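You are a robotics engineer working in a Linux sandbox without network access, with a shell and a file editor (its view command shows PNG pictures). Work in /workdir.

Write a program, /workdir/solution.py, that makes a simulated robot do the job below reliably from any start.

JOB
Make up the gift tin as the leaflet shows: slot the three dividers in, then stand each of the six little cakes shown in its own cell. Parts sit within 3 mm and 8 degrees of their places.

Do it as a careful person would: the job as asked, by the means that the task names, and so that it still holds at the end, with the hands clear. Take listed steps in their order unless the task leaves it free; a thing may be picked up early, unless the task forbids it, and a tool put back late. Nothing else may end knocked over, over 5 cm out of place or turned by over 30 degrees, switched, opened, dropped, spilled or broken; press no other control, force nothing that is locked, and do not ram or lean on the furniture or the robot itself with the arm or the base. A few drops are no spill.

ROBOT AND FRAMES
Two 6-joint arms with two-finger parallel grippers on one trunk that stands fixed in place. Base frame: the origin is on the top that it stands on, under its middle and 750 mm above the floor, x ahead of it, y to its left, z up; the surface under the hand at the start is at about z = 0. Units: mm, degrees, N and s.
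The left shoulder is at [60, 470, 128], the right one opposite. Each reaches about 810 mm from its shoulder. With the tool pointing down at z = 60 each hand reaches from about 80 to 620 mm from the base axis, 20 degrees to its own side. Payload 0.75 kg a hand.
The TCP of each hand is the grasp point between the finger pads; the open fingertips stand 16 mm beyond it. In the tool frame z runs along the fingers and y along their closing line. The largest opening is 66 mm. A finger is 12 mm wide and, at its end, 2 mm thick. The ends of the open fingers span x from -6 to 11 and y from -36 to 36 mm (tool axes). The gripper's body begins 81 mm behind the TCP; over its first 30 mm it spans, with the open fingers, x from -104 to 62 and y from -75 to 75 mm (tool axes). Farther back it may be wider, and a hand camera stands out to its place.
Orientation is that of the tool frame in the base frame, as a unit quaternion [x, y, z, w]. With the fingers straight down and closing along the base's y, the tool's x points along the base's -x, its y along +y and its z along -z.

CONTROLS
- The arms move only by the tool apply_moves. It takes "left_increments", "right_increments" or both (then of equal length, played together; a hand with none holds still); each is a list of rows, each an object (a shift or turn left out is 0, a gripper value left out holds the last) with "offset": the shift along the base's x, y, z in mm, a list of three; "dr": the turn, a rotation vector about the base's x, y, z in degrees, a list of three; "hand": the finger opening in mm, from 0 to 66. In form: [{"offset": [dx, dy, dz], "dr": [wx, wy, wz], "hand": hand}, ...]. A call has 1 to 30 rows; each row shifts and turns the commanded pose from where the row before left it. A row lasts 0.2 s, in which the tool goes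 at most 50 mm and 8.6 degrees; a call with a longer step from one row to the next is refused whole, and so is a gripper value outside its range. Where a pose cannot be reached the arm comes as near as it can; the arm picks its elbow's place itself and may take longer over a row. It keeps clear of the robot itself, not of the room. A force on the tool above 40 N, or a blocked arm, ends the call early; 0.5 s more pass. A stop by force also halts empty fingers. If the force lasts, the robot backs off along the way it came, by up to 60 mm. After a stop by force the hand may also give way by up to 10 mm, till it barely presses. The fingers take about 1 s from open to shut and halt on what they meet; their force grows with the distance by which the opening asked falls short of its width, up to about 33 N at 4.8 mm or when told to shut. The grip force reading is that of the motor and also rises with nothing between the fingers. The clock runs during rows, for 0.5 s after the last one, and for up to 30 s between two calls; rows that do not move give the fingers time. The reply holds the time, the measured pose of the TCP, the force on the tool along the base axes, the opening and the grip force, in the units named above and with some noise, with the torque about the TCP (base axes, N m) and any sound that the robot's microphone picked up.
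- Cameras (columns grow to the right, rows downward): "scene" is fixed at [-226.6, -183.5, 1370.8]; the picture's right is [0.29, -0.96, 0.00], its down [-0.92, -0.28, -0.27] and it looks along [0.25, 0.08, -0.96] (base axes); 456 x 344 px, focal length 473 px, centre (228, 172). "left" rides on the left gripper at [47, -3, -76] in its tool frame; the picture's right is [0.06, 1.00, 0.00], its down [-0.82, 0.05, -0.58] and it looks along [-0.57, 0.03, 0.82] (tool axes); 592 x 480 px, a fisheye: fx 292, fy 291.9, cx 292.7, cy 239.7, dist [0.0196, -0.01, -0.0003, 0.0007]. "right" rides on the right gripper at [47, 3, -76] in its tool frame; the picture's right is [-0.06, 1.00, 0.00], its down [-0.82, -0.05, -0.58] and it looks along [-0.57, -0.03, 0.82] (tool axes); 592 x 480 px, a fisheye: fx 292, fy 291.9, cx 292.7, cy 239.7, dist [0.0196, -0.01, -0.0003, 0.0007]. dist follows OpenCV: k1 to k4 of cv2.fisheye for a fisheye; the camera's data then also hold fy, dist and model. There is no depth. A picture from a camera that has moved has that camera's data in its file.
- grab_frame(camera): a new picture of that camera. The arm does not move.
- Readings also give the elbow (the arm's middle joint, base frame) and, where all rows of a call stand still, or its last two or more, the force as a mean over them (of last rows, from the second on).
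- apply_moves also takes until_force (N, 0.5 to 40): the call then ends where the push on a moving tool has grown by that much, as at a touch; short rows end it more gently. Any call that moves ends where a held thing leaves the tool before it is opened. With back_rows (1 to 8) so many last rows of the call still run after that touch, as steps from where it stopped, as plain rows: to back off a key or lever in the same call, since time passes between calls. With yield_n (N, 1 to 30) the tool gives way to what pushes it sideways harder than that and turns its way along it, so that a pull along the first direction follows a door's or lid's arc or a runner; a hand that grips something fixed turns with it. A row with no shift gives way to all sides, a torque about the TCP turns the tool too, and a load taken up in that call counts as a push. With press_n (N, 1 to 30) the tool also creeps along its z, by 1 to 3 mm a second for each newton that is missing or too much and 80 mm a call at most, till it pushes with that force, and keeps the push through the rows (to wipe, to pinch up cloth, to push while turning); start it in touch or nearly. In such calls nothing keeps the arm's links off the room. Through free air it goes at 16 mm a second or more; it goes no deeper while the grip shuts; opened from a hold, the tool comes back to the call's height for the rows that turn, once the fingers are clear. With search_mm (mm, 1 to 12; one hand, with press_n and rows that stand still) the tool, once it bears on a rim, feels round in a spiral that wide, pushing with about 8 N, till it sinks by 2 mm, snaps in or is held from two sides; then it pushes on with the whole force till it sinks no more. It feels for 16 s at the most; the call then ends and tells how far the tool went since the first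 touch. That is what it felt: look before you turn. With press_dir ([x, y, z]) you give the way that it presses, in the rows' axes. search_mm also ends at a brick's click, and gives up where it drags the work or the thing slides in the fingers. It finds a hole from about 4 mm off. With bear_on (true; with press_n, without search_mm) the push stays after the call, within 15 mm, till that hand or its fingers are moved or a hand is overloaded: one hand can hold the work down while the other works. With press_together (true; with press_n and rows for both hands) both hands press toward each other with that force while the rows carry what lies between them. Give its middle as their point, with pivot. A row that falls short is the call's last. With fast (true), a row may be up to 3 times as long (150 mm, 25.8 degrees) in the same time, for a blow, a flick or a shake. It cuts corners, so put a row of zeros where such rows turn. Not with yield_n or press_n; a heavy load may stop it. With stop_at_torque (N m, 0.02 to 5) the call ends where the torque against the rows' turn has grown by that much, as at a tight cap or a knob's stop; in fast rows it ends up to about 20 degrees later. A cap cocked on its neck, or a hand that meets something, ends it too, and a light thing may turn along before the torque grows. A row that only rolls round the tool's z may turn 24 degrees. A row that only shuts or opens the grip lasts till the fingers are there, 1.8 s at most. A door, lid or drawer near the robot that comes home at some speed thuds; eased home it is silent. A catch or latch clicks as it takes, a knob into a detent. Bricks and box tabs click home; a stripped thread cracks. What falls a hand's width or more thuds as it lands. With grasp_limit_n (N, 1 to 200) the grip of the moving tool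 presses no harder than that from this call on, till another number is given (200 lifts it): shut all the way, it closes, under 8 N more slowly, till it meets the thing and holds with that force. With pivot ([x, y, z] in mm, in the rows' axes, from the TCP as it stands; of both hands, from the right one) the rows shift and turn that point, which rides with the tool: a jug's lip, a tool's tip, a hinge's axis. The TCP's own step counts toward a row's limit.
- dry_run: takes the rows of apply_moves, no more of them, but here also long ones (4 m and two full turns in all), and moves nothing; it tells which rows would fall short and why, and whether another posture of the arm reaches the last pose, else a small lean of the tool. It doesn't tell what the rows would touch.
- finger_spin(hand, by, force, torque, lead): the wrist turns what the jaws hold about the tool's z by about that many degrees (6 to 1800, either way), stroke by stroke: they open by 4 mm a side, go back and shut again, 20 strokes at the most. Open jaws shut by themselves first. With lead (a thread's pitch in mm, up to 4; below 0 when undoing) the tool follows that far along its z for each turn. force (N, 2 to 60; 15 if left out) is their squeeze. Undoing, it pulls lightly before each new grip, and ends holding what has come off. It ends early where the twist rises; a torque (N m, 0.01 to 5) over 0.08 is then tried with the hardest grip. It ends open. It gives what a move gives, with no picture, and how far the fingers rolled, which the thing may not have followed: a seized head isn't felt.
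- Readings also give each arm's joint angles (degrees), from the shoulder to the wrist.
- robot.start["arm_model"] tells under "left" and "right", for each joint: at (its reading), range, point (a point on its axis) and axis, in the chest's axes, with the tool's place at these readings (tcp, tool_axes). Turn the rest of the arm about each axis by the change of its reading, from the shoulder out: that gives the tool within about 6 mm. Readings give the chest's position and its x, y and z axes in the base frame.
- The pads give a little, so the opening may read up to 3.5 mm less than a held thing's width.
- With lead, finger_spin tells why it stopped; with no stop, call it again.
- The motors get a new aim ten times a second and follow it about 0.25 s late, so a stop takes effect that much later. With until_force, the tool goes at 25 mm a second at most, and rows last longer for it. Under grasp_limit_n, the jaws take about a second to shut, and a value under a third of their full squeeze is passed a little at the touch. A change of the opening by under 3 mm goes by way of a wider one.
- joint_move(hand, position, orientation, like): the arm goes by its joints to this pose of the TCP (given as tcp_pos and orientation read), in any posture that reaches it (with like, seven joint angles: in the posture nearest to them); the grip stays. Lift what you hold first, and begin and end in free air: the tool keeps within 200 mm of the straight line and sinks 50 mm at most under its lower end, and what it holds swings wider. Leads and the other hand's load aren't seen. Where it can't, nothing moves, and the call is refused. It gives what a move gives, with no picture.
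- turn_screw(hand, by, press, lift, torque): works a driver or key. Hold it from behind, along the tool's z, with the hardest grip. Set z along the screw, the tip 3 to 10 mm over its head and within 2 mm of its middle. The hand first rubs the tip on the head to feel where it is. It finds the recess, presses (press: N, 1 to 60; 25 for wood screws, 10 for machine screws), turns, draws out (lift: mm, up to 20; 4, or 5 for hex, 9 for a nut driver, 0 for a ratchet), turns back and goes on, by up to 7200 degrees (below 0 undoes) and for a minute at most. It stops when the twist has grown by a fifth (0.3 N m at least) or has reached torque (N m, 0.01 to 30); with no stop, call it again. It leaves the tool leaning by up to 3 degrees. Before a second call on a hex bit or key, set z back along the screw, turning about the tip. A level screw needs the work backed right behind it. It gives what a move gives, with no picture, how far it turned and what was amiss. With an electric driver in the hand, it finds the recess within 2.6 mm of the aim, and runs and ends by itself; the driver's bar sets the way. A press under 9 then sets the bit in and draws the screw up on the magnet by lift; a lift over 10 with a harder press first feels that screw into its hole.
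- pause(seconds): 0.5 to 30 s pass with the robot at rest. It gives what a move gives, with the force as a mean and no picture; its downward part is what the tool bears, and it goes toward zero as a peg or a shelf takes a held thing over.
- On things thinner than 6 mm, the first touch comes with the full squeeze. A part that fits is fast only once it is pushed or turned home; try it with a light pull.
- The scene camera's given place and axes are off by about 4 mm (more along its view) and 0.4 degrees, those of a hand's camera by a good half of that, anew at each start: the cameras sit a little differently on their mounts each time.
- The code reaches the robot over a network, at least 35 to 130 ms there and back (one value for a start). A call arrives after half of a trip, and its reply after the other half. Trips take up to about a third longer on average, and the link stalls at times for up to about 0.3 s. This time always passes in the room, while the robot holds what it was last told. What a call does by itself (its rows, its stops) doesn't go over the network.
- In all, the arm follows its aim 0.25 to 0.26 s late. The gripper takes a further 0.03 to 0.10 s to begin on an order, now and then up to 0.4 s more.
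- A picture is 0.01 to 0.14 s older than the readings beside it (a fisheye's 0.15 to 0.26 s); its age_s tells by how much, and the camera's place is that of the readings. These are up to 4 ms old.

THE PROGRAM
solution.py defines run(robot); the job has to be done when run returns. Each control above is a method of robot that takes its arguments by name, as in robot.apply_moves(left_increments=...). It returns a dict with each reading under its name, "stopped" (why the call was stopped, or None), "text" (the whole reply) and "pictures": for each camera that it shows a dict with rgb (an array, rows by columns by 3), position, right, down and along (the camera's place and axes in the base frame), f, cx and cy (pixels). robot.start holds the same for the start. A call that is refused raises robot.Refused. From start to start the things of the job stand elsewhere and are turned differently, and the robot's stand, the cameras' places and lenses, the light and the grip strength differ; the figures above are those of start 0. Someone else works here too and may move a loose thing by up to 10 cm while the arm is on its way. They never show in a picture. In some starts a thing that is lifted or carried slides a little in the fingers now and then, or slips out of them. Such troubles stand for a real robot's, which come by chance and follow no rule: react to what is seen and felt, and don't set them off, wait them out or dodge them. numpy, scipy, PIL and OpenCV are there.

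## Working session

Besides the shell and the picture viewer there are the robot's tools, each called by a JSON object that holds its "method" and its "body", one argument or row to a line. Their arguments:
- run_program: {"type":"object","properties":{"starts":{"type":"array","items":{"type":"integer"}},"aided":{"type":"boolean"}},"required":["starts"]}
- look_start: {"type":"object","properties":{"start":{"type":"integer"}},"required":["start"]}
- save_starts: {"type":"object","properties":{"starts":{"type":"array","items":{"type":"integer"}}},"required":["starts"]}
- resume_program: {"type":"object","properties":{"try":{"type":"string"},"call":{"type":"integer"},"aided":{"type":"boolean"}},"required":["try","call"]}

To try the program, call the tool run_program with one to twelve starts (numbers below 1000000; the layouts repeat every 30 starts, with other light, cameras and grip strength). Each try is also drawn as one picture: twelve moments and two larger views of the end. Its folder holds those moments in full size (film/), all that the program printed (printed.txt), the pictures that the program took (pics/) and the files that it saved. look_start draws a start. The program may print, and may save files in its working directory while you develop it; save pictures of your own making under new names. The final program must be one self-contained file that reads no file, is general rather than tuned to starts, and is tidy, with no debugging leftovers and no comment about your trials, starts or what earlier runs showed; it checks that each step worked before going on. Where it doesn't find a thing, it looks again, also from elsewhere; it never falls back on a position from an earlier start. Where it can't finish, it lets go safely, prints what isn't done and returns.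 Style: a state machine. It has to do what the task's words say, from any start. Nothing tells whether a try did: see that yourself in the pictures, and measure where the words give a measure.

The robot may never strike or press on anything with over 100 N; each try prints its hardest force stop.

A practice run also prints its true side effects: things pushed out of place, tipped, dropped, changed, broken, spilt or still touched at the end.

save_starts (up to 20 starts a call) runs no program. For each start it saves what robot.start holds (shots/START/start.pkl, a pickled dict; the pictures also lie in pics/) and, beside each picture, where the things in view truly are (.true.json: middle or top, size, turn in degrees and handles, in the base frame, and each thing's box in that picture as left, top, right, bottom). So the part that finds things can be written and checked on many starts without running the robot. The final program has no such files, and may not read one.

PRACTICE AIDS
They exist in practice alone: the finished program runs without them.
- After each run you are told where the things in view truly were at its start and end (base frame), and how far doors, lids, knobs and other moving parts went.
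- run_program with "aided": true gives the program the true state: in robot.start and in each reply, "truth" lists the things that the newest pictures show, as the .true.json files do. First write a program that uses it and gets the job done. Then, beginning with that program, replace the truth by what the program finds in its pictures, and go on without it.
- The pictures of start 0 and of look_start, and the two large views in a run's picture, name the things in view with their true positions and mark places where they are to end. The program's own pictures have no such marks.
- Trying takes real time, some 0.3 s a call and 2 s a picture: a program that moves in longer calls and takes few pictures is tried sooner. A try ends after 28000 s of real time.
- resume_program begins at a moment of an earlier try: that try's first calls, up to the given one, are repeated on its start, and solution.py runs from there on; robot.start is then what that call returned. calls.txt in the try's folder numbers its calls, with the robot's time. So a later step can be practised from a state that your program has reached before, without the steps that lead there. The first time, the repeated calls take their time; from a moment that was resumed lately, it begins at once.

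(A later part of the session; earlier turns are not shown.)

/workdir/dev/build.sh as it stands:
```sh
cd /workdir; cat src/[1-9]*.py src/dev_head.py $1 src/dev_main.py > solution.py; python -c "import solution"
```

```bash
cd /workdir && cat src/70_job.py
```

```text
# ---------------------------------------------------------------- the job

class State(Enum):
    PREPARE = auto()
    SURVEY = auto()
    READ_LEAFLET = auto()
    NEXT_PART = auto()
    FIND = auto()
    CHECK_FIT = auto()
    CHOOSE_GRIP = auto()
    PICK = auto()
    DRAG = auto()
    CARRY = auto()
    SLOT_IN = auto()
    SET_DOWN = auto()
    RELEASE = auto()
    FINAL_CHECK = auto()
    RECOVER = auto()
    FIND_TIN = auto()
    GIVE_UP = auto()
    FINISH = auto()
    DONE = auto()


def from_slant(angle):
    """Rates the direction to a camera by how far it is from so many degrees off the vertical."""
    return lambda back: abs(angle_between(back, Z) - angle) / 10


def from_direction(direction):
    return lambda back: angle_between(back, np.array(direction, float)) / 15


class Job:
    """The state machine. Each state is the method of its name and returns the next state."""

    PATIENCE = 18  # tries and troubles with one part

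    def __init__(self, robot):
        self.robot = robot
        self.scene = Scene(robot)
        self.planner = Planner(self.scene)
        self.order = list(self.scene.dividers)
        self.part = self.plan = None
        self.efforts = Counter()
        self.checked = False

    def run(self):
        state = State.PREPARE
        while state is not State.DONE:
            trace('STATE', state.name, self.part and self.part.name)
            try:
                state = getattr(self, state.name.lower())()
            except (Trouble, self.robot.Refused) as trouble:
                print(f"{state.name.lower()}: {trouble}")
                trace('TROUBLE', trouble)
                state = self.after(state, trouble)
        undone = [part.name for part in self.order if not part.placed] + ["the cakes"] * (len(self.order) == 3)
        print("Not done: " + ", ".join(undone) if undone else "The gift tin is made up.")

    def after(self, state, trouble):
        """The state that follows when one has failed."""
        self.efforts[self.part] += getattr(trouble, "weight", 1)
        if state in (State.PICK, State.DRAG, State.CARRY):
            self.planner.failed_grips.append(self.plan.source @ self.plan.grip)
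        if state in (State.GIVE_UP, State.FINISH):
            return State.FINISH if state is State.GIVE_UP else State.DONE
        if self.efforts[self.part] > self.PATIENCE:
            return State.GIVE_UP
        if self.part is None:
            return State.PREPARE
        return State.FIND_TIN if isinstance(trouble, TinMoved) else State.RECOVER

    # ---- getting to know the table

    def prepare(self):
        for arm in self.scene.arms:
            arm.line(arm.home, 40)
            if not arm.find_mount(arm.photograph()):
                raise Trouble(f"the {arm.side} camera does not see its fingers")
            arm.mask_gripper(arm.last_view)
        return State.SURVEY

    def survey(self):
        scene = self.scene
        if not scene.find_tin():
            raise Trouble("the board and the tin are not in sight")
        trace('BOARD', scene.board)
        views = []
        for arm in scene.arms:
            self.planner.travel(arm, pointing_down(scene.board.to_world((0, arm.sign * 200, 200)), -arm.sign * 70, 15))
            views += scene.look(arm)
            arm.gain = views[-1].gain
            self.planner.travel(arm, pointing_down(scene.board.to_world((0, arm.sign * 120, 190)), -arm.sign * 80))
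            views += scene.look(arm)
            if self.planner.aim(arm, ring(STAND_RADIUS + 10, 20, 12), 280, from_direction((1, arm.sign, 1.5))):
                views += scene.look(arm)
            self.planner.park(arm)
        scene.find_stand(views)
        scene.locate_loose(views)
        return State.READ_LEAFLET

    def read_leaflet(self):
        scene, views = self.scene, []
        for y in (40, -100, 180):
            foot = scene.board.to_world(np.linspace((170, y - 260, 0), (170, y + 260, 0), 15))
            views += self.look_at(foot, 260, from_direction((-1, 0, 1)))
            if views:
                scene.find_leaflet(views)
            if scene.leaflet:
                panel = (scene.leaflet @ PANEL).to_world([cell.p * (1, 1, 0) for cell in CELLS])
                views += self.look_at(panel, 200, from_direction((-1, 0, 0.7)))
                cakes = scene.read_panel(views[-1])
                if cakes:
                    for cake, cell in zip(cakes, CELLS):
                        cake.place = cell
                    self.order += cakes
                    return State.NEXT_PART
        raise Trouble("the leaflet can't be read")

    def look_at(self, points, distance, dislike, but=None):
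        """A picture by the first hand that can get there, as a list."""
        for arm in self.scene.onlookers(points.mean(0)):
            self.planner.park(self.scene.other(arm))
            if self.planner.aim(arm, points, distance, dislike, but):
                return self.scene.look(arm)
        return []

    # ---- one part after the other

    def next_part(self):
        for self.part in self.order:
            if not self.part.placed:
                return State.FIND
        return State.FINISH if self.checked else State.FINAL_CHECK

    def find(self):
        """Look closely at the part; if it isn't there, search the table outward from where it was."""
        scene, part = self.scene, self.part
        last_seen = (part.pose or scene.board).p
        spots = scene.board.to_world(lattice((-300, -150, 20), range(-340, 341, 170), [20]).reshape(-1, 3))
        spots = sorted([last_seen, *spots[spots[:, 0] > -60]], key=lambda spot: math.dist(spot, last_seen))
        in_vain = []
        while not (part.pose and self.inspect(part, in_vain)):
            if not spots:
                raise Lost(f"the {part.name} is nowhere to be seen")
            scene.locate_loose(self.look_at(spots.pop(0) + ring(110, 0, 12), 270, from_slant(10), part))
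        return State.CHECK_FIT

    def inspect(self, part, in_vain):
        """Measure a part in two close pictures from different sides, a cake in its cell in one from above.

        Pictures that fail to show it are added to in_vain, and their sides are shunned from then on.
        """
        scene, views = self.scene, []

        def slant():
            if isinstance(part, Divider):
                return 45
            return 0 if scene.misfit(part) < 6 and part.pose.tilt < 1 and not in_vain else 25

        def dislike(back):
            alike = sum(ramp(angle_between(back, view.camera.p - part.pose.p), 45, 0) for view in views + in_vain)
            return 6 * alike + from_slant(slant())(back) + 3 * abs(back @ part.pose.R[:, 0]) * isinstance(part, Divider)

        for _ in range(4):
            aimed_at = part.pose.p
            views += self.look_at(part.pose.to_world(part.body.skin(40)), 180, dislike, part)
            seen = scene.locate(part, views)
            if not part.pose:
                break
            if math.dist(part.pose.p, aimed_at) > 20:
                del views[:-1]
            elif seen and len(views) >= (2 if slant() else 1):
                scene.locate_loose(views, but=part)
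                return True
        part.pose = None
        in_vain += views[-1:]
        return False

    def check_fit(self):
        """The part is done if it was just seen in its place; otherwise it is taken, or taken again."""
        trace('MISFIT', self.part.name, self.scene.misfit(self.part), (self.scene.tin @ self.part.place).inverse() @ self.part.pose)
        handling = self.part.handling
        self.part.placed = self.scene.misfit(self.part) < (handling.fair_fit if self.checked else handling.good_fit)
        if self.part.placed:
            return State.NEXT_PART
        self.efforts[self.part] += 1
        return State.CHOOSE_GRIP if self.efforts[self.part] <= self.PATIENCE else State.GIVE_UP

    def choose_grip(self):
        """A cake that cannot go straight to its cell is first set aside, or dragged to where it can be taken."""
        scene, part = self.scene, self.part
        if isinstance(part, Divider):
            scene.clips.setdefault(part, Solid(part.pose.shifted(-Z * part.pose.p[2]), (part.length / 2, 7, 18)))
            relays = [other.place for other in scene.dividers  # from such a free slot the other arm can take it on
                      if other.length == part.length and not other.placed and other is not part]
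            self.plan = self.planner.into(part, part.place, *relays)
        else:
            self.plan = (part.pose.tilt < 5 and self.planner.into(part, part.place)
                         or self.planner.aside(part) or self.planner.off_the_walls(part))
        if not self.plan:
            raise Trouble(f"there is no way to take the {part.name}")
        trace('PLAN', self.plan.arm.side, part.pose @ self.plan.grip, self.plan.opening, self.goal @ self.plan.grip, self.goal)
        return State.PICK

    @property
    def goal(self):
        return self.scene.tin @ self.plan.goal if self.plan.in_tin else self.plan.goal

    def pick(self):
        scene, part, (arm, grip, opening, source, *_) = self.scene, self.part, self.plan
        self.planner.park(scene.other(arm))
        arm.open_to(opening)
        self.planner.travel(arm, hovering(part.pose @ grip, HOVER + 15))
        for _ in range(3):
            arm.settle(hovering(part.pose @ grip), 1.5)
            if not scene.track(part, scene.look(arm)) or np.linalg.norm(part.pose.step_from(source)) > 10:
                raise Trouble(f"the {part.name} is no longer where it was")
            if math.dist(hovering(part.pose @ grip).p, arm.pose.p) < 3:
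                break
        self.checked, part.handled = False, True
        arm.settle(part.pose @ grip, 1.2, 6)
        arm.shut(part.handling.force)
        trace('GRIP', arm.opening, arm.readings[arm.side + '_grip_force'], (part.pose @ grip).step_from(arm.pose))
        if arm.opening > part.width + 5:
            raise Trouble(f"the fingers met something beside the {part.name}")
        offset = arm.pose.to_local(part.pose.p)
        arm.held, arm.grip = part, Pose((offset[0], grip.inverse().p[1], offset[2]), grip.R.T).inverse()
        return State.DRAG if self.plan.dragged else State.CARRY

    def drag(self):
        """Ease a cake off the floor on the way, or the tin would come along."""
        arm = self.plan.arm
        if arm.opening < 8:
            raise Trouble(f"the fingers missed the {self.part.name}")
        self.scene.tin_doubt += spread(5, 5, 2)
        start, way = arm.pose, (self.goal.p - arm.load.p) * (1, 1, 0)
        for shift in (0.3 * way + Z * 4, way + Z * 3):
            arm.line(start.shifted(shift), 2, touching=True)
        return State.RELEASE

    def holds(self, arm):
        """A divider may be too thin to be felt; then it has to be seen."""
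        return arm.opening > self.part.handling.felt or isinstance(self.part, Divider) and self.scene.measure_hold(arm)

    def check_hold(self, *arms):
        self.scene.measure_hold(*arms)
        if not self.holds(arms[0]):
            raise Trouble(f"the {self.part.name} is not in the fingers")

    def carry(self):
        arm, part = self.plan.arm, self.part
        arm.line(arm.pose.shifted(Z * max(50 - arm.load.to_world(part.points)[:, 2].min(), 0)), 8)
        if not self.holds(arm):
            raise Trouble(f"the {part.name} did not come along")
        self.planner.travel(arm, Pose((*self.goal.p[:2], 68), self.goal.R) @ arm.grip)
        return State.SLOT_IN if isinstance(part, Divider) else State.SET_DOWN

    def watch(self, pose):
        """Have the free hand watch the held divider at this pose from the side. Returns the arms that see it."""
        arm, part = self.plan.arm, self.part
        other = self.scene.other(arm)
        part.pose = arm.load
        watching = self.planner.aim(other, pose.to_world(part.body.skin(40)), 220,
                                    lambda back: from_slant(50)(back) + 5 * (1 - abs(back @ pose.R[:, 1])), part)
        return (arm, other) if watching else (arm,)

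    def align(self, arms, offset, tolerance):
        """Bring the held part to its goal, moved by offset, by sight."""
        arm = arms[0]
        for attempt in range(5):
            grip = arm.grip
            arm.settle(self.goal @ offset @ grip)
            self.check_hold(*arms)
            trace('ALIGN', self.part.misfit(self.goal @ offset), Pose().step_from(self.part.pose.inverse() @ self.goal @ offset))
            if self.part.misfit(self.goal @ offset) < tolerance + 0.2 * attempt:
                return
            if attempt:  # half a correction, or the hand may swing to and fro
                arm.grip = grip.nudged(arm.grip.step_from(grip) / 2)
        raise Trouble(f"the {self.part.name} could not be lined up")

    def slot_in(self):
        """Dip one end into the tin, ease it against the wall there, then lower the other end and push home."""
        arm, part = self.plan.arm, self.part

        def stage(along, height, dip):
            return Pose((along, 0, height), turn(Y * math.degrees(dip / part.length)))

        def go(*where):
            arm.line(self.goal @ stage(*where) @ arm.grip, 2, touching=where[1] < 20)
            trace(' stage', *where, Pose().step_from(arm.load.inverse() @ self.goal @ stage(*where)))
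            return self.goal.to_local(arm.load.p)[::2]

        arms = self.watch(self.goal @ stage(0, 33, 0))
        self.check_hold(*arms)
        self.align(arms, stage(-1.5, 33, 7), 1.3)
        along, height = go(-1.5, 24, 7)
        for _ in range(7):
            if height > 27:  # the low end is not under the rim
                along, height = go(-1.5, 24, 7)
            elif along < 0.2:
                along, height = go(0.7, 24, 7)
        go(max(along + 0.3, 0.7), 15, 0)
        self.scene.tin_doubt += spread(1, 1, 0.5)
        self.check_hold(*arms)
        dipped = self.goal @ stage(0, min(part.pose.p[2] - self.goal.p[2], 15), 0)
        trace('DIPPED', part.misfit(dipped), Pose().step_from(part.pose.inverse() @ self.goal))
        if part.misfit(dipped) > 5:
            raise Trouble(f"the {part.name} caught on the tin")
        go(0, -2, 0)
        return State.RELEASE

    def set_down(self):
        """Lower the part till it stands; lift it a little and try again while it comes down beside its goal."""
        arm = self.plan.arm
        self.check_hold(arm)
        arm.settle(self.goal.shifted(Z * 32) @ arm.grip, 1.5)
        if self.plan.in_tin:
            self.align([arm], Pose(Z * 6), 2)
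        for tolerance in (0.9, 1.1, 1.3, 1.5, 1.5):
            arm.settle(self.goal.shifted(Z * 4) @ arm.grip, 1.2)
            for depth in (1, 2, 3):
                if arm.load.p[2] > self.goal.p[2] + 0.4:
                    arm.line(self.goal.shifted(-Z * depth) @ arm.grip, 2, touching=True)
            judged = self.plan.in_tin and self.scene.measure_hold(arm, standing_at=self.goal.p[2])
            trace('SEATED', arm.load.step_from(self.goal), self.part.misfit(self.goal))
            if not judged or self.part.misfit(self.goal) < tolerance:
                break
        return State.RELEASE

    def release(self):
        arm, part = self.plan.arm, self.part
        arm.open_to(part.width + part.handling.release + 12 * (not self.plan.in_tin))
        arm.held = None
        part.pose = self.goal
        self.withdraw(arm)
        return State.FIND

    def withdraw(self, arm):
        """Back an empty hand out along its fingers, and open it once it is clear."""
        if arm.pose.to_world(TIP)[2] < 55:
            back = hovering(arm.pose)
            arm.line(back.shifted(Z * max(55 - back.to_world(TIP)[2], 0)), 6)
            self.scene.tin_doubt += spread(1, 1, 0.5)
        arm.open_to(OPEN)

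    def final_check(self):
        """Look at the whole tin from above; what seems to have moved is looked at closely once more."""
        scene = self.scene
        views = self.look_at(scene.tin.to_world([cell.p for cell in CELLS]), 260, from_slant(0))
        for part in self.order:
            part.placed = scene.locate(part, views) and scene.misfit(part) < part.handling.fair_fit
            trace('FINAL', part.name, part.pose and scene.misfit(part))
            part.pose = part.pose or scene.tin @ part.place
        self.checked = True
        return State.NEXT_PART

    # ---- when something has gone wrong, and the end

    def recover(self):
        """Carry on with a part that is still held; otherwise clear the hands and look for it."""
        self.scene.tin_doubt += spread(4, 4, 2)
        for arm in self.scene.arms:
            arm.send([STILL] * 3)  # fingers that have lost their load take a moment to shut
            if clearance(STAND, arm.reading.to_world(finger_skin(arm.opening))) < 12:  # the robot allows no other way
                arm.line(arm.pose.shifted(6 * (unit(arm.pose.p * (1, 1, 0)) + Z)), touching=True)
            if arm.held and not self.plan.dragged and self.holds(arm):
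                self.planner.failed_grips.append(self.goal @ self.plan.grip)
                _, self.plan = self.planner.choose_goal(self.part, self.plan, self.planner.strains(self.part))
                return State.CARRY
            self.empty(arm)
        return State.FIND

    def empty(self, arm):
        if arm.held:
            arm.held.pose = Pose((*arm.load.p[:2], 25), arm.load.R)
        arm.held = None
        if arm.opening < OPEN - 3:
            arm.open_to(max(arm.opening + 4, self.part.width + self.part.handling.release))
            self.withdraw(arm)

    def find_tin(self):
        scene = self.scene
        for arm in scene.arms:
            arm.line(arm.pose.shifted(Z * max(90 - arm.pose.p[2], 0)))
            self.planner.park(arm)
        scene.tin_doubt = spread(10, 10, 5)
        scene.find_tin()
        self.look_at(scene.tin.to_world(TIN_EDGES[0].points[::8]), 260, from_slant(25))
        return State.RECOVER

    def give_up(self):
        """Put a part that is still held back where it was taken."""
        if self.plan and self.plan.arm.held:
            self.plan = self.plan._replace(goal=self.plan.source, in_tin=False)
            self.carry()
            self.set_down()
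            self.release()
        return State.FINISH

    def finish(self):
        for arm in self.scene.arms:
            self.empty(arm)
            if self.scene.tin:
                self.planner.park(arm)
        return State.DONE


def run(robot):
    Job(robot).run()
```

```bash
cd /workdir && cat src/dev_head.py src/dev_main.py src/dev_bright.py; cat dev/report.py; ls runs | tail -5; ls runs/048* | head
```

```text
import pickle as _pickle, time as _time, traceback as _tb
np.set_printoptions(precision=2, suppress=True, linewidth=260)
_DEV = dict(calls=[], views={}, out=None, robot=None, truth={}, now={}, pics=0, snaps=[])
cv2.setNumThreads(1)
def _fmt(x):
    if isinstance(x, (float, np.floating)): return '%.2f' % x
    if isinstance(x, Pose): return '<%.1f %.1f %.1f y%.1f t%.1f>' % (*x.p, heading(x.R[:, 0]), x.tilt)
    if isinstance(x, np.ndarray): return '[' + ' '.join(('%.1f' if x.dtype.kind == 'f' else '%d') % v for v in x.ravel()) + ']'
    return str(x)
def trace(*a):
    n = _DEV['robot'].n if _DEV['robot'] else 0
    line = '[%d p%d] ' % (n, _DEV['pics']) + ' '.join(map(_fmt, a))
    if _DEV['out']: _DEV['out'].write(line + '\n'); _DEV['out'].flush()
_vinit = View.__init__
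def _view_init(s, picture, gain=None):
    _vinit(s, picture, gain); s.index = picture.get('index')
    _keep(s)
def _keep(v):
    if v.index is not None: _DEV['views'][v.index] = (v.camera.p, v.camera.R, np.packbits(v.usable), v.gain)
View.__init__ = _view_init
_look = Scene.look
def _scene_look(s, *arms):
    views = _look(s, *arms)
    pr = lambda p: p and (p.p, p.R)
    for arm, v in zip(arms, views):
        _keep(v)
        _DEV['snaps'].append((v.index, dict(board=pr(s.board), tin=pr(s.tin), leaflet=pr(s.leaflet), stand=pr(s.stand), tool=pr(v.camera @ arm.mount.inverse()), opening=arm.opening,
                                            held=arm.held and arm.held.name, grip=pr(arm.grip), parts=[(pr(p.pose), p.placed) for p in s.dividers + s.cakes],
                                            screens=[(pr(x.pose), x.half, x.round) for x in v.screens])))
    return views
Scene.look = _scene_look
class _Rec:
    def __init__(s, robot):
        s._r = robot; s.start = {k: v for k, v in robot.start.items() if k != 'truth'}; s.Refused = robot.Refused; s.n = 0
        _DEV['calls'].append(('start', {}, s._slim(robot.start)))
    def _slim(s, r):
        r = dict(r)
        if r.get('pictures'): r['pictures'] = {c: {k: v for k, v in p.items() if k != 'rgb'} for c, p in r['pictures'].items()}
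        return r
    def __getattr__(s, name):
        if name.startswith('_'): raise AttributeError(name)
        def f(**k):
            s.n += 1
            try:
                r = getattr(s._r, name)(**k)
            except s.Refused as e:
                _DEV['calls'].append((name, k, str(e))); trace('REFUSED', e); raise
            if name == 'grab_frame':
                _DEV['pics'] += 1; r['pictures'][k['camera']]['index'] = _DEV['pics']
            _DEV['calls'].append((name, k, s._slim(r)))
            extra = [l for l in r.get('text', '').split('\n') if not l.startswith(('left_', 'right_', 'time_s', 'chest', 'taken')) and 'joints allow' not in l and l.strip()]
            if extra: trace('TEXT', ' | '.join(extra)[:500])
            for t in r.get('truth') or []:
                if 'size' in t and name == 'grab_frame':
                    key = (t['name'], tuple(t['centre']), t['yaw'], t['tilt'])
                    if key not in _DEV['truth']:
                        _DEV['truth'][key] = 1; trace('   TRUE', t['name'], np.array(t['centre'], int), int(t['yaw']), t['tilt'])
            return {k: v for k, v in r.items() if k != 'truth'}
        return f
def _dev_run(robot, body, save=True):
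    _DEV['out'] = _DEV['out'] or open('trace.txt', 'w'); rec = _DEV['robot'] = _Rec(robot)
    for t in robot.start.get('truth') or []:
        if 'size' in t: _DEV['truth'][(t['name'], tuple(t['centre']), t['yaw'], t['tilt'])] = 1
    trace({k: v for k, v in __import__('os').environ.items() if 'THREADS' in k})
    t0, c0 = _time.time(), _time.process_time()
    try:
        body(rec)
    except Exception:
        trace(_tb.format_exc()); print(_tb.format_exc()[-900:])
    finally:
        trace('real', _time.time() - t0, 'cpu', _time.process_time() - c0, 'MB', __import__('resource').getrusage(0).ru_maxrss // 1024)
        views = _DEV['views']
        if save: _pickle.dump((_DEV['calls'], views), open('calls.pkl', 'wb')); _pickle.dump(dict(_DEV['snaps']), open('snaps.pkl', 'wb'))
_run = run
def run(robot): _dev_run(robot, _run)
class _Bright:
    def __init__(s, robot):
        s._r = robot; s.start = robot.start; s.Refused = robot.Refused
        s.k = {c: (200 if c == 'scene' else 236) / (BOARD_RGB / View(p).gain)[1] for c, p in robot.start['pictures'].items()}
        _pickle.dump(s.k, open('bright.pkl', 'wb'))
    def apply_moves(s, **k): return s._r.apply_moves(**k)
    def grab_frame(s, camera):
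        r = s._r.grab_frame(camera=camera); p = r['pictures'][camera]
        p['rgb'] = np.clip(np.asarray(p['rgb']) * s.k[camera], 0, 255).astype(np.uint8)
        return r
def run(robot): _dev_run(_Bright(robot), _run)
"""Summary of runs: troubles and end errors from the traces' TRUE lines (aided runs)."""
import sys,glob,re,pickle,math,numpy as np
def truth_upto(calls):
    T={}
    for c in calls:
        if isinstance(c[2],dict):
            for t in c[2].get('truth') or []:
                if 'size' in t: T[t['name']]=t
    return T
names=['pink fondant cake','chocolate truffle','green macaron','lemon fondant cake','raspberry dome','coconut ball']
cells=[(x,y) for x in(29.5,-29.5) for y in(59,0,-59)]
for pat in sys.argv[1:]:
  for run in sorted(glob.glob('/workdir/runs/'+pat+'*'),key=lambda r:(r.split('_start')[0],int(r.split('start')[-1]))):
    tr=open(run+'/trace.txt').read()
    out=run.split('/')[-1]+' picks %d'%tr.count('STATE PICK')+' '+tr.strip().split('\n')[-1]
    try:
        calls,_=pickle.load(open(run+'/calls.pkl','rb'));T=truth_upto(calls);T0=truth_upto(calls[:12])
        tin=T['gift tin'];a=math.radians(tin['yaw']+90);R=np.array([[math.cos(a),-math.sin(a)],[math.sin(a),math.cos(a)]])
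        out+=' tin %+d %+d %+d°'%(*(np.subtract(tin['centre'],T0['gift tin']['centre'])[:2]),tin['yaw']+90)+' err '+' '.join('%.1f'%math.dist(T[n]['centre'][:2],tin['centre'][:2]+R@c)+('/t%d'%T[n]['tilt'] if T[n]['tilt'] else '') for n,c in zip(names,cells))
    except Exception as e: pass
    print(out)
    for l in tr.split('\n'):
        if 'TROUBLE' in l or 'Error' in l: print('    ',l[:150])
044_start309
048_start112
048_start117
048_start125
048_start142
runs/048_start112:
bright.pkl
calls.pkl
calls.txt
film
film.png
pics
printed.txt
snaps.pkl
solution.py
```

```bash
cd /workdir && sh dev/build.sh
```

```text
(no output)
```

{"method": "run_program", "body": {
  "starts": [112,142,301,13,38,153,148,121,131,132,145,139],
  "aided": true
}}

```text
start 112: the program ran to its end; ended at 992 s after 454 calls; force stops 0; side effects: none; picture: runs/049_start112/film.png
truly, at the start (base frame, mm): long divider middle [240.0, 70.0, 21.0], turned -180.0 degrees; short divider middle [240.0, 120.0, 21.0], turned -180.0 degrees; short divider middle [240.0, 170.0, 21.0], turned -180.0 degrees; pink fondant cake middle [168.0, -372.0, 24.0], turned 108.0 degrees; chocolate truffle middle [231.0, -283.0, 25.0], turned 96.0 degrees; green macaron middle [312.0, -306.0, 23.0], turned 81.0 degrees; lemon fondant cake middle [97.0, -184.0, 20.0], turned 115.0 degrees; raspberry dome middle [95.0, -273.0, 20.0], turned 156.0 degrees; coconut ball middle [342.0, -146.0, 25.0], turned 144.0 degrees; gift tin leaflet middle [509.0, -55.0, 133.0], turned -92.0 degrees; apricot dome middle [312.0, -240.0, 24.0], turned 72.0 degrees; gift tin middle [240.0, -95.0, 22.0], turned -90.0 degrees; blue pastry board middle [240.0, -95.0, 9.0], turned -90.0 degrees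; purple macaron middle [168.0, -240.0, 23.0], turned 90.0 degrees
truly, at the end (base frame, mm): long divider middle [239.0, -97.0, 25.0], turned 90.0 degrees; short divider middle [239.0, -126.0, 25.0], turned 180.0 degrees; short divider middle [239.0, -68.0, 25.0], turned 0.0 degrees; pink fondant cake middle [268.0, -38.0, 28.0], turned 90.0 degrees; chocolate truffle middle [268.0, -98.0, 29.0], turned 96.0 degrees; green macaron middle [267.0, -156.0, 27.0], turned 5.0 degrees; lemon fondant cake middle [210.0, -38.0, 28.0], turned 89.0 degrees; raspberry dome middle [210.0, -98.0, 28.0], turned -114.0 degrees; coconut ball middle [209.0, -156.0, 29.0], turned -157.0 degrees; apricot dome middle [312.0, -240.0, 24.0], turned 72.0 degrees; purple macaron middle [168.0, -240.0, 23.0], turned 90.0 degrees; gift tin middle [239.0, -97.0, 22.0], turned -90.0 degrees; blue pastry board middle [240.0, -95.0, 9.0], turned -90.0 degrees; gift tin leaflet middle [509.0, -55.0, 133.0], turned -92.0 degrees
pick: the lemon fondant is no longer where it was
The gift tin is made up.

start 142: the program ran to its end; ended at 902 s after 431 calls; force stops 0; side effects: none; picture: runs/049_start142/film.png
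truly, at the start (base frame, mm): long divider middle [240.0, 70.0, 21.0], turned -180.0 degrees; short divider middle [240.0, 120.0, 21.0], turned -180.0 degrees; short divider middle [240.0, 170.0, 21.0], turned -180.0 degrees; pink fondant cake middle [168.0, -372.0, 24.0], turned 108.0 degrees; chocolate truffle middle [231.0, -283.0, 25.0], turned 96.0 degrees; green macaron middle [312.0, -306.0, 23.0], turned 81.0 degrees; lemon fondant cake middle [97.0, -184.0, 20.0], turned 115.0 degrees; raspberry dome middle [95.0, -273.0, 20.0], turned 156.0 degrees; coconut ball middle [342.0, -146.0, 25.0], turned 144.0 degrees; gift tin middle [240.0, -95.0, 22.0], turned -90.0 degrees; blue pastry board middle [240.0, -95.0, 9.0], turned -90.0 degrees; apricot dome middle [312.0, -240.0, 24.0], turned 72.0 degrees; gift tin leaflet middle [509.0, -55.0, 133.0], turned -92.0 degrees; purple macaron middle [168.0, -240.0, 23.0], turned 90.0 degrees
truly, at the end (base frame, mm): long divider middle [240.0, -104.0, 25.0], turned 91.0 degrees; short divider middle [240.0, -74.0, 25.0], turned 1.0 degrees; short divider middle [241.0, -133.0, 25.0], turned -179.0 degrees; pink fondant cake middle [270.0, -44.0, 28.0], turned 90.0 degrees; chocolate truffle middle [270.0, -102.0, 29.0], turned 12.0 degrees; green macaron middle [270.0, -161.0, 27.0], turned -9.0 degrees; lemon fondant cake middle [211.0, -43.0, 28.0], turned -89.0 degrees; raspberry dome middle [211.0, -103.0, 28.0], turned -142.0 degrees; coconut ball middle [211.0, -164.0, 29.0], turned 159.0 degrees; apricot dome middle [312.0, -240.0, 24.0], turned 72.0 degrees; purple macaron middle [168.0, -240.0, 23.0], turned 90.0 degrees; gift tin middle [240.0, -103.0, 22.0], turned -89.0 degrees; blue pastry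 board middle [240.0, -95.0, 9.0], turned -90.0 degrees; gift tin leaflet middle [509.0, -55.0, 133.0], turned -92.0 degrees
truly, parts that move: light switch rocker turns from -7 (shut) to 7 (open) degrees: 7 at the start, 7 to 7 on the way, 7 at the end
The gift tin is made up.

start 301: the program ran to its end; ended at 751 s after 382 calls; force stops 0; side effects: none; picture: runs/049_start301/film.png
truly, at the start (base frame, mm): long divider middle [190.0, 170.0, 21.0], turned -180.0 degrees; short divider middle [190.0, 220.0, 21.0], turned -180.0 degrees; short divider middle [190.0, 270.0, 21.0], turned -180.0 degrees; pink fondant cake middle [204.0, -203.0, 24.0], turned -56.0 degrees; chocolate truffle middle [63.0, -169.0, 25.0], turned -105.0 degrees; green macaron middle [262.0, -206.0, 23.0], turned 81.0 degrees; lemon fondant cake middle [262.0, -272.0, 24.0], turned 90.0 degrees; raspberry dome middle [84.0, -67.0, 24.0], turned -94.0 degrees; coconut ball middle [190.0, -272.0, 25.0], turned 99.0 degrees; gift tin leaflet middle [453.0, 59.0, 133.0], turned -92.0 degrees; gift tin middle [190.0, 5.0, 22.0], turned -90.0 degrees; blue pastry board middle [190.0, 5.0, 9.0], turned -90.0 degrees; apricot dome middle [262.0, -140.0, 24.0], turned 72.0 degrees; purple macaron middle [118.0, -140.0, 23.0], turned 90.0 degrees
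truly, at the end (base frame, mm): long divider middle [191.0, 3.0, 25.0], turned 90.0 degrees; short divider middle [192.0, -27.0, 25.0], turned 180.0 degrees; short divider middle [191.0, 32.0, 25.0], turned 180.0 degrees; pink fondant cake middle [220.0, 62.0, 28.0], turned -89.0 degrees; chocolate truffle middle [220.0, 3.0, 29.0], turned 135.0 degrees; green macaron middle [221.0, -56.0, 27.0], turned -9.0 degrees; lemon fondant cake middle [161.0, 61.0, 28.0], turned 90.0 degrees; raspberry dome middle [161.0, 3.0, 28.0], turned 161.0 degrees; coconut ball middle [160.0, -57.0, 29.0], turned -13.0 degrees; apricot dome middle [262.0, -140.0, 24.0], turned 72.0 degrees; purple macaron middle [118.0, -140.0, 23.0], turned 90.0 degrees; gift tin leaflet middle [453.0, 59.0, 133.0], turned -92.0 degrees
truly, parts that move: light switch rocker turns from -7 (shut) to 7 (open) degrees: 7 at the start, 7 to 7 on the way, 7 at the end
The gift tin is made up.

start 13: the program ran to its end; ended at 934 s after 464 calls; force stops 0; side effects: none; picture: runs/049_start13/film.png
truly, at the start (base frame, mm): long divider middle [340.0, 120.0, 21.0], turned -180.0 degrees; short divider middle [340.0, 170.0, 21.0], turned -180.0 degrees; short divider middle [340.0, 220.0, 21.0], turned -180.0 degrees; pink fondant cake middle [226.0, -132.0, 24.0], turned -64.0 degrees; chocolate truffle middle [124.0, -205.0, 17.0], turned 111.0 degrees; green macaron middle [412.0, -256.0, 23.0], turned 81.0 degrees; lemon fondant cake middle [349.0, -223.0, 24.0], turned -148.0 degrees; raspberry dome middle [441.0, -61.0, 24.0], turned 3.0 degrees; coconut ball middle [340.0, -322.0, 25.0], turned 99.0 degrees; purple macaron middle [268.0, -190.0, 23.0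], turned 90.0 degrees; gift tin middle [340.0, -45.0, 22.0], turned -90.0 degrees; blue pastry board middle [340.0, -45.0, 9.0], turned -90.0 degrees; apricot dome middle [412.0, -190.0, 24.0], turned 72.0 degrees; gift tin leaflet middle [598.0, -63.0, 133.0], turned -88.0 degrees
truly, at the end (base frame, mm): long divider middle [340.0, -44.0, 25.0], turned 91.0 degrees; short divider middle [340.0, -74.0, 25.0], turned -179.0 degrees; short divider middle [339.0, -15.0, 25.0], turned -179.0 degrees; pink fondant cake middle [368.0, 14.0, 28.0], turned -92.0 degrees; chocolate truffle middle [370.0, -43.0, 29.0], turned 79.0 degrees; green macaron middle [369.0, -103.0, 27.0], turned -9.0 degrees; lemon fondant cake middle [309.0, 13.0, 28.0], turned -88.0 degrees; raspberry dome middle [310.0, -45.0, 28.0], turned 18.0 degrees; coconut ball middle [310.0, -104.0, 29.0], turned 114.0 degrees; purple macaron middle [268.0, -190.0, 23.0], turned 90.0 degrees; apricot dome middle [412.0, -190.0, 24.0], turned 72.0 degrees; gift tin middle [339.0, -44.0, 22.0], turned -89.0 degrees; blue pastry board middle [340.0, -45.0, 9.0], turned -90.0 degrees
The gift tin is made up.

start 38: the program ran to its end; ended at 887 s after 419 calls; force stops 0; side effects: none; picture: runs/049_start38/film.png
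truly, at the start (base frame, mm): long divider middle [240.0, 70.0, 21.0], turned -180.0 degrees; short divider middle [240.0, 120.0, 21.0], turned -180.0 degrees; short divider middle [240.0, 170.0, 21.0], turned -180.0 degrees; pink fondant cake middle [221.0, -280.0, 24.0], turned 102.0 degrees; chocolate truffle middle [79.0, -195.0, 16.0], turned 91.0 degrees; green macaron middle [347.0, -303.0, 23.0], turned 175.0 degrees; lemon fondant cake middle [312.0, -372.0, 24.0], turned 90.0 degrees; raspberry dome middle [96.0, -307.0, 20.0], turned 47.0 degrees; coconut ball middle [240.0, -372.0, 25.0], turned 99.0 degrees; gift tin middle [240.0, -95.0, 22.0], turned -90.0 degrees; blue pastry board middle [240.0, -95.0, 9.0], turned -90.0 degrees; gift tin leaflet middle [500.0, -87.0, 133.0], turned -93.0 degrees; apricot dome middle [312.0, -240.0, 24.0], turned 72.0 degrees; purple macaron middle [168.0, -240.0, 23.0], turned 90.0 degrees
truly, at the end (base frame, mm): long divider middle [242.0, -96.0, 25.0], turned 90.0 degrees; short divider middle [241.0, -67.0, 25.0], turned 0.0 degrees; short divider middle [241.0, -125.0, 25.0], turned 0.0 degrees; pink fondant cake middle [271.0, -38.0, 28.0], turned 91.0 degrees; chocolate truffle middle [270.0, -96.0, 29.0], turned -133.0 degrees; green macaron middle [271.0, -154.0, 27.0], turned 77.0 degrees; lemon fondant cake middle [212.0, -38.0, 28.0], turned 91.0 degrees; raspberry dome middle [212.0, -96.0, 28.0], turned 111.0 degrees; coconut ball middle [212.0, -154.0, 29.0], turned 158.0 degrees; apricot dome middle [312.0, -240.0, 24.0], turned 72.0 degrees; purple macaron middle [168.0, -240.0, 23.0], turned 90.0 degrees; gift tin middle [242.0, -96.0, 22.0], turned -90.0 degrees; blue pastry board middle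 [240.0, -95.0, 9.0], turned -90.0 degrees; gift tin leaflet middle [500.0, -87.0, 133.0], turned -93.0 degrees
truly, parts that move: light switch rocker turns from -7 (shut) to 7 (open) degrees: 7 at the start, 7 to 7 on the way, 7 at the end
The gift tin is made up.

start 153: the program ran to its end; ended at 917 s after 399 calls; force stops 0; side effects: none; picture: runs/049_start153/film.png
truly, at the start (base frame, mm): long divider middle [190.0, 170.0, 21.0], turned -180.0 degrees; short divider middle [190.0, 220.0, 21.0], turned -180.0 degrees; short divider middle [190.0, 270.0, 21.0], turned -180.0 degrees; pink fondant cake middle [118.0, -272.0, 24.0], turned 108.0 degrees; chocolate truffle middle [89.0, -211.0, 25.0], turned -179.0 degrees; green macaron middle [199.0, -204.0, 23.0], turned -114.0 degrees; lemon fondant cake middle [262.0, -272.0, 24.0], turned 90.0 degrees; raspberry dome middle [-60.0, -75.0, 16.0], turned 60.0 degrees; coconut ball middle [24.0, -83.0, 16.0], turned 94.0 degrees; gift tin leaflet middle [454.0, 96.0, 133.0], turned -95.0 degrees; apricot dome middle [262.0, -140.0, 24.0], turned 72.0 degrees; gift tin middle [190.0, 5.0, 22.0], turned -90.0 degrees; blue pastry board middle [190.0, 5.0, 9.0], turned -90.0 degrees; purple macaron middle [118.0, -140.0, 23.0], turned 90.0 degrees
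truly, at the end (base frame, mm): long divider middle [191.0, 5.0, 25.0], turned 90.0 degrees; short divider middle [191.0, -25.0, 25.0], turned 180.0 degrees; short divider middle [191.0, 34.0, 25.0], turned 180.0 degrees; pink fondant cake middle [220.0, 63.0, 28.0], turned 91.0 degrees; chocolate truffle middle [221.0, 5.0, 29.0], turned 136.0 degrees; green macaron middle [221.0, -54.0, 27.0], turned 141.0 degrees; lemon fondant cake middle [162.0, 64.0, 28.0], turned 90.0 degrees; raspberry dome middle [161.0, 4.0, 28.0], turned 90.0 degrees; coconut ball middle [162.0, -54.0, 29.0], turned -79.0 degrees; apricot dome middle [262.0, -140.0, 24.0], turned 72.0 degrees; purple macaron middle [118.0, -140.0, 23.0], turned 90.0 degrees; gift tin leaflet middle [454.0, 96.0, 133.0], turned -95.0 degrees
truly, parts that move: light switch rocker turns from -7 (shut) to 7 (open) degrees: 7 at the start, 7 to 7 on the way, 7 at the end
The gift tin is made up.

start 148: the program ran to its end; ended at 944 s after 461 calls; force stops 0; side effects: none; picture: runs/049_start148/film.png
truly, at the start (base frame, mm): long divider middle [340.0, 120.0, 21.0], turned -180.0 degrees; short divider middle [340.0, 170.0, 21.0], turned -180.0 degrees; short divider middle [340.0, 220.0, 21.0], turned -180.0 degrees; pink fondant cake middle [196.0, -210.0, 19.0], turned -150.0 degrees; chocolate truffle middle [120.0, -43.0, 17.0], turned -73.0 degrees; green macaron middle [328.0, -254.0, 23.0], turned 4.0 degrees; lemon fondant cake middle [412.0, -322.0, 24.0], turned 90.0 degrees; raspberry dome middle [392.0, -245.0, 24.0], turned -5.0 degrees; coconut ball middle [344.0, -188.0, 25.0], turned 93.0 degrees; apricot dome middle [412.0, -190.0, 24.0],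 turned 72.0 degrees; purple macaron middle [268.0, -190.0, 23.0], turned 90.0 degrees; gift tin middle [340.0, -45.0, 22.0], turned -90.0 degrees; blue pastry board middle [340.0, -45.0, 9.0], turned -90.0 degrees; gift tin leaflet middle [599.0, -45.0, 133.0], turned -93.0 degrees
truly, at the end (base frame, mm): long divider middle [342.0, -48.0, 25.0], turned 90.0 degrees; short divider middle [342.0, -77.0, 25.0], turned -180.0 degrees; short divider middle [342.0, -19.0, 25.0], turned 0.0 degrees; pink fondant cake middle [373.0, 11.0, 28.0], turned -89.0 degrees; chocolate truffle middle [371.0, -47.0, 29.0], turned 146.0 degrees; green macaron middle [371.0, -107.0, 27.0], turned 4.0 degrees; lemon fondant cake middle [312.0, 10.0, 28.0], turned 90.0 degrees; raspberry dome middle [313.0, -48.0, 28.0], turned 55.0 degrees; coconut ball middle [313.0, -107.0, 29.0], turned -169.0 degrees; purple macaron middle [268.0, -190.0, 23.0], turned 90.0 degrees; apricot dome middle [412.0, -190.0, 24.0], turned 72.0 degrees; gift tin middle [342.0, -48.0, 22.0], turned -90.0 degrees; blue pastry board middle [340.0, -45.0, 9.0], turned -90.0 degrees
pick: the green macaron is no longer where it was
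The gift tin is made up.

start 121: the program ran to its end; ended at 866 s after 406 calls; force stops 0; side effects: none; picture: runs/049_start121/film.png
truly, at the start (base frame, mm): long divider middle [190.0, 170.0, 21.0], turned -180.0 degrees; short divider middle [190.0, 220.0, 21.0], turned -180.0 degrees; short divider middle [190.0, 270.0, 21.0], turned -180.0 degrees; pink fondant cake middle [204.0, -203.0, 24.0], turned -56.0 degrees; chocolate truffle middle [63.0, -169.0, 25.0], turned -105.0 degrees; green macaron middle [262.0, -206.0, 23.0], turned 81.0 degrees; lemon fondant cake middle [262.0, -272.0, 24.0], turned 90.0 degrees; raspberry dome middle [84.0, -67.0, 24.0], turned -94.0 degrees; coconut ball middle [190.0, -272.0, 25.0], turned 99.0 degrees; gift tin leaflet middle [453.0, 59.0, 133.0], turned -92.0 degrees; apricot dome middle [262.0, -140.0, 24.0], turned 72.0 degrees; gift tin middle [190.0, 5.0, 22.0], turned -90.0 degrees; blue pastry board middle [190.0, 5.0, 9.0], turned -90.0 degrees; purple macaron middle [118.0, -140.0, 23.0], turned 90.0 degrees
truly, at the end (base frame, mm): long divider middle [192.0, 3.0, 25.0], turned 90.0 degrees; short divider middle [192.0, -27.0, 25.0], turned -179.0 degrees; short divider middle [191.0, 32.0, 25.0], turned -179.0 degrees; pink fondant cake middle [221.0, 60.0, 28.0], turned 92.0 degrees; chocolate truffle middle [222.0, 3.0, 29.0], turned -45.0 degrees; green macaron middle [221.0, -56.0, 27.0], turned 81.0 degrees; lemon fondant cake middle [162.0, 60.0, 28.0], turned 90.0 degrees; raspberry dome middle [162.0, 3.0, 28.0], turned -93.0 degrees; coconut ball middle [163.0, -57.0, 29.0], turned 175.0 degrees; apricot dome middle [262.0, -140.0, 24.0], turned 72.0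 degrees; purple macaron middle [118.0, -140.0, 23.0], turned 90.0 degrees; gift tin leaflet middle [453.0, 59.0, 133.0], turned -92.0 degrees
truly, parts that move: light switch rocker turns from -7 (shut) to 7 (open) degrees: 7 at the start, 7 to 7 on the way, 7 at the end
The gift tin is made up.

start 131: the program ran to its end; ended at 832 s after 390 calls; force stops 0; side effects: none; picture: runs/049_start131/film.png
truly, at the start (base frame, mm): long divider middle [290.0, 70.0, 21.0], turned -180.0 degrees; short divider middle [290.0, 120.0, 21.0], turned -180.0 degrees; short divider middle [290.0, 170.0, 21.0], turned -180.0 degrees; pink fondant cake middle [109.0, -110.0, 16.0], turned -157.0 degrees; chocolate truffle middle [361.0, -302.0, 25.0], turned 150.0 degrees; green macaron middle [126.0, -288.0, 17.0], turned 65.0 degrees; lemon fondant cake middle [395.0, -126.0, 24.0], turned 138.0 degrees; raspberry dome middle [218.0, -306.0, 24.0], turned 99.0 degrees; coconut ball middle [288.0, -305.0, 25.0], turned -143.0 degrees; gift tin middle [290.0, -95.0, 22.0], turned -90.0 degrees; blue pastry board middle [290.0, -95.0, 9.0], turned -90.0 degrees; gift tin leaflet middle [545.0, -94.0, 133.0], turned -87.0 degrees; purple macaron middle [218.0, -240.0, 23.0], turned 90.0 degrees; apricot dome middle [362.0, -240.0, 24.0], turned 72.0 degrees
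truly, at the end (base frame, mm): long divider middle [289.0, -96.0, 25.0], turned 90.0 degrees; short divider middle [289.0, -126.0, 25.0], turned 0.0 degrees; short divider middle [289.0, -67.0, 25.0], turned 0.0 degrees; pink fondant cake middle [318.0, -38.0, 28.0], turned 92.0 degrees; chocolate truffle middle [320.0, -95.0, 29.0], turned 58.0 degrees; green macaron middle [319.0, -155.0, 27.0], turned -122.0 degrees; lemon fondant cake middle [260.0, -37.0, 28.0], turned -88.0 degrees; raspberry dome middle [258.0, -97.0, 28.0], turned 99.0 degrees; coconut ball middle [259.0, -155.0, 29.0], turned 142.0 degrees; purple macaron middle [218.0, -240.0, 23.0], turned 90.0 degrees; apricot dome middle [362.0, -240.0, 24.0], turned 72.0 degrees; gift tin middle [289.0, -96.0, 22.0], turned -90.0 degrees; blue pastry board middle [290.0, -95.0, 9.0], turned -90.0 degrees; gift tin leaflet middle [545.0, -94.0, 133.0], turned -87.0 degrees
truly, parts that move: light switch rocker turns from -7 (shut) to 7 (open) degrees: 7 at the start, 7 to 7 on the way, 7 at the end
The gift tin is made up.

start 132: the program ran to its end; ended at 759 s after 369 calls; force stops 0; side effects: none; picture: runs/049_start132/film.png
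truly, at the start (base frame, mm): long divider middle [290.0, 70.0, 21.0], turned -180.0 degrees; short divider middle [290.0, 120.0, 21.0], turned -180.0 degrees; short divider middle [290.0, 170.0, 21.0], turned -180.0 degrees; pink fondant cake middle [218.0, -372.0, 24.0], turned 108.0 degrees; chocolate truffle middle [105.0, -237.0, 17.0], turned -12.0 degrees; green macaron middle [261.0, -290.0, 23.0], turned 102.0 degrees; lemon fondant cake middle [331.0, -309.0, 24.0], turned 71.0 degrees; raspberry dome middle [166.0, -189.0, 24.0], turned -156.0 degrees; coconut ball middle [290.0, -372.0, 25.0], turned 99.0 degrees; gift tin middle [290.0, -95.0, 22.0], turned -90.0 degrees; blue pastry board middle [290.0, -95.0, 9.0], turned -90.0 degrees; apricot dome middle [362.0, -240.0, 24.0], turned 72.0 degrees; purple macaron middle [218.0, -240.0, 23.0], turned 90.0 degrees; gift tin leaflet middle [569.0, -149.0, 133.0], turned -91.0 degrees
truly, at the end (base frame, mm): long divider middle [289.0, -95.0, 25.0], turned 90.0 degrees; short divider middle [289.0, -124.0, 25.0], turned 0.0 degrees; short divider middle [289.0, -66.0, 25.0], turned 0.0 degrees; pink fondant cake middle [318.0, -37.0, 28.0], turned 91.0 degrees; chocolate truffle middle [318.0, -94.0, 29.0], turned -132.0 degrees; green macaron middle [318.0, -154.0, 27.0], turned 12.0 degrees; lemon fondant cake middle [259.0, -37.0, 28.0], turned 90.0 degrees; raspberry dome middle [260.0, -94.0, 28.0], turned 174.0 degrees; coconut ball middle [259.0, -154.0, 29.0], turned 22.0 degrees; apricot dome middle [362.0, -240.0, 24.0], turned 72.0 degrees; purple macaron middle [218.0, -240.0, 23.0], turned 90.0 degrees; gift tin middle [289.0, -95.0, 22.0], turned -90.0 degrees; blue pastry board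 middle [290.0, -95.0, 9.0], turned -90.0 degrees; gift tin leaflet middle [569.0, -149.0, 133.0], turned -91.0 degrees
truly, parts that move: light switch rocker turns from -7 (shut) to 7 (open) degrees: 7 at the start, 7 to 7 on the way, 7 at the end
The gift tin is made up.

start 145: the program ran to its end; ended at 891 s after 443 calls; force stops 0; side effects: none; picture: runs/049_start145/film.png
truly, at the start (base frame, mm): long divider middle [340.0, 120.0, 21.0], turned -180.0 degrees; short divider middle [340.0, 170.0, 21.0], turned -180.0 degrees; short divider middle [340.0, 220.0, 21.0], turned -180.0 degrees; pink fondant cake middle [268.0, -322.0, 24.0], turned 108.0 degrees; chocolate truffle middle [340.0, -190.0, 25.0], turned 81.0 degrees; green macaron middle [427.0, -246.0, 23.0], turned 166.0 degrees; lemon fondant cake middle [248.0, -118.0, 24.0], turned 92.0 degrees; raspberry dome middle [194.0, -214.0, 16.0], turned 149.0 degrees; coconut ball middle [119.0, -29.0, 17.0], turned 92.0 degrees; purple macaron middle [268.0, -190.0, 23.0], turned 90.0 degrees; apricot dome middle [412.0, -190.0, 24.0], turned 72.0 degrees; gift tin middle [340.0, -45.0, 22.0], turned -90.0 degrees; blue pastry board middle [340.0, -45.0, 9.0], turned -90.0 degrees; gift tin leaflet middle [607.0, 17.0, 133.0], turned -95.0 degrees
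truly, at the end (base frame, mm): long divider middle [341.0, -47.0, 25.0], turned 90.0 degrees; short divider middle [341.0, -76.0, 25.0], turned -180.0 degrees; short divider middle [341.0, -17.0, 25.0], turned -180.0 degrees; pink fondant cake middle [369.0, 12.0, 28.0], turned 92.0 degrees; chocolate truffle middle [369.0, -47.0, 29.0], turned -11.0 degrees; green macaron middle [371.0, -105.0, 27.0], turned 60.0 degrees; lemon fondant cake middle [310.0, 11.0, 28.0], turned 91.0 degrees; raspberry dome middle [312.0, -48.0, 28.0], turned 104.0 degrees; coconut ball middle [312.0, -107.0, 29.0], turned -29.0 degrees; purple macaron middle [268.0, -190.0, 23.0], turned 90.0 degrees; apricot dome middle [412.0, -190.0, 24.0], turned 72.0 degrees; gift tin middle [341.0, -47.0, 22.0], turned -90.0 degrees; blue pastry board middle [340.0, -45.0, 9.0], turned -90.0 degrees
pick: the pink fondant is no longer where it was
The gift tin is made up.

start 139: the program ran to its end; ended at 975 s after 473 calls; force stops 0; side effects: none; picture: runs/049_start139/film.png
truly, at the start (base frame, mm): long divider middle [340.0, 120.0, 21.0], turned -180.0 degrees; short divider middle [340.0, 170.0, 21.0], turned -180.0 degrees; short divider middle [340.0, 220.0, 21.0], turned -180.0 degrees; pink fondant cake middle [80.0, -135.0, 16.0], turned 1.0 degrees; chocolate truffle middle [392.0, -253.0, 25.0], turned 36.0 degrees; green macaron middle [444.0, -93.0, 23.0], turned -109.0 degrees; lemon fondant cake middle [147.0, -14.0, 16.0], turned 120.0 degrees; raspberry dome middle [268.0, -256.0, 24.0], turned 99.0 degrees; coconut ball middle [328.0, -246.0, 25.0], turned -123.0 degrees; purple macaron middle [268.0, -190.0, 23.0], turned 90.0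 degrees; gift tin middle [340.0, -45.0, 22.0], turned -90.0 degrees; apricot dome middle [412.0, -190.0, 24.0], turned 72.0 degrees; blue pastry board middle [340.0, -45.0, 9.0], turned -90.0 degrees; gift tin leaflet middle [585.0, 92.0, 133.0], turned -89.0 degrees
truly, at the end (base frame, mm): long divider middle [345.0, -50.0, 25.0], turned 90.0 degrees; short divider middle [345.0, -79.0, 25.0], turned 180.0 degrees; short divider middle [344.0, -20.0, 25.0], turned 180.0 degrees; pink fondant cake middle [373.0, 8.0, 28.0], turned -88.0 degrees; chocolate truffle middle [374.0, -50.0, 29.0], turned 56.0 degrees; green macaron middle [374.0, -108.0, 27.0], turned -49.0 degrees; lemon fondant cake middle [315.0, 11.0, 28.0], turned 90.0 degrees; raspberry dome middle [316.0, -49.0, 28.0], turned 99.0 degrees; coconut ball middle [316.0, -109.0, 29.0], turned 146.0 degrees; purple macaron middle [268.0, -190.0, 23.0], turned 90.0 degrees; apricot dome middle [412.0, -190.0, 24.0], turned 72.0 degrees; gift tin middle [345.0, -50.0, 22.0], turned -90.0 degrees; blue pastry board middle [340.0, -45.0, 9.0], turned -90.0 degrees
The gift tin is made up.
```

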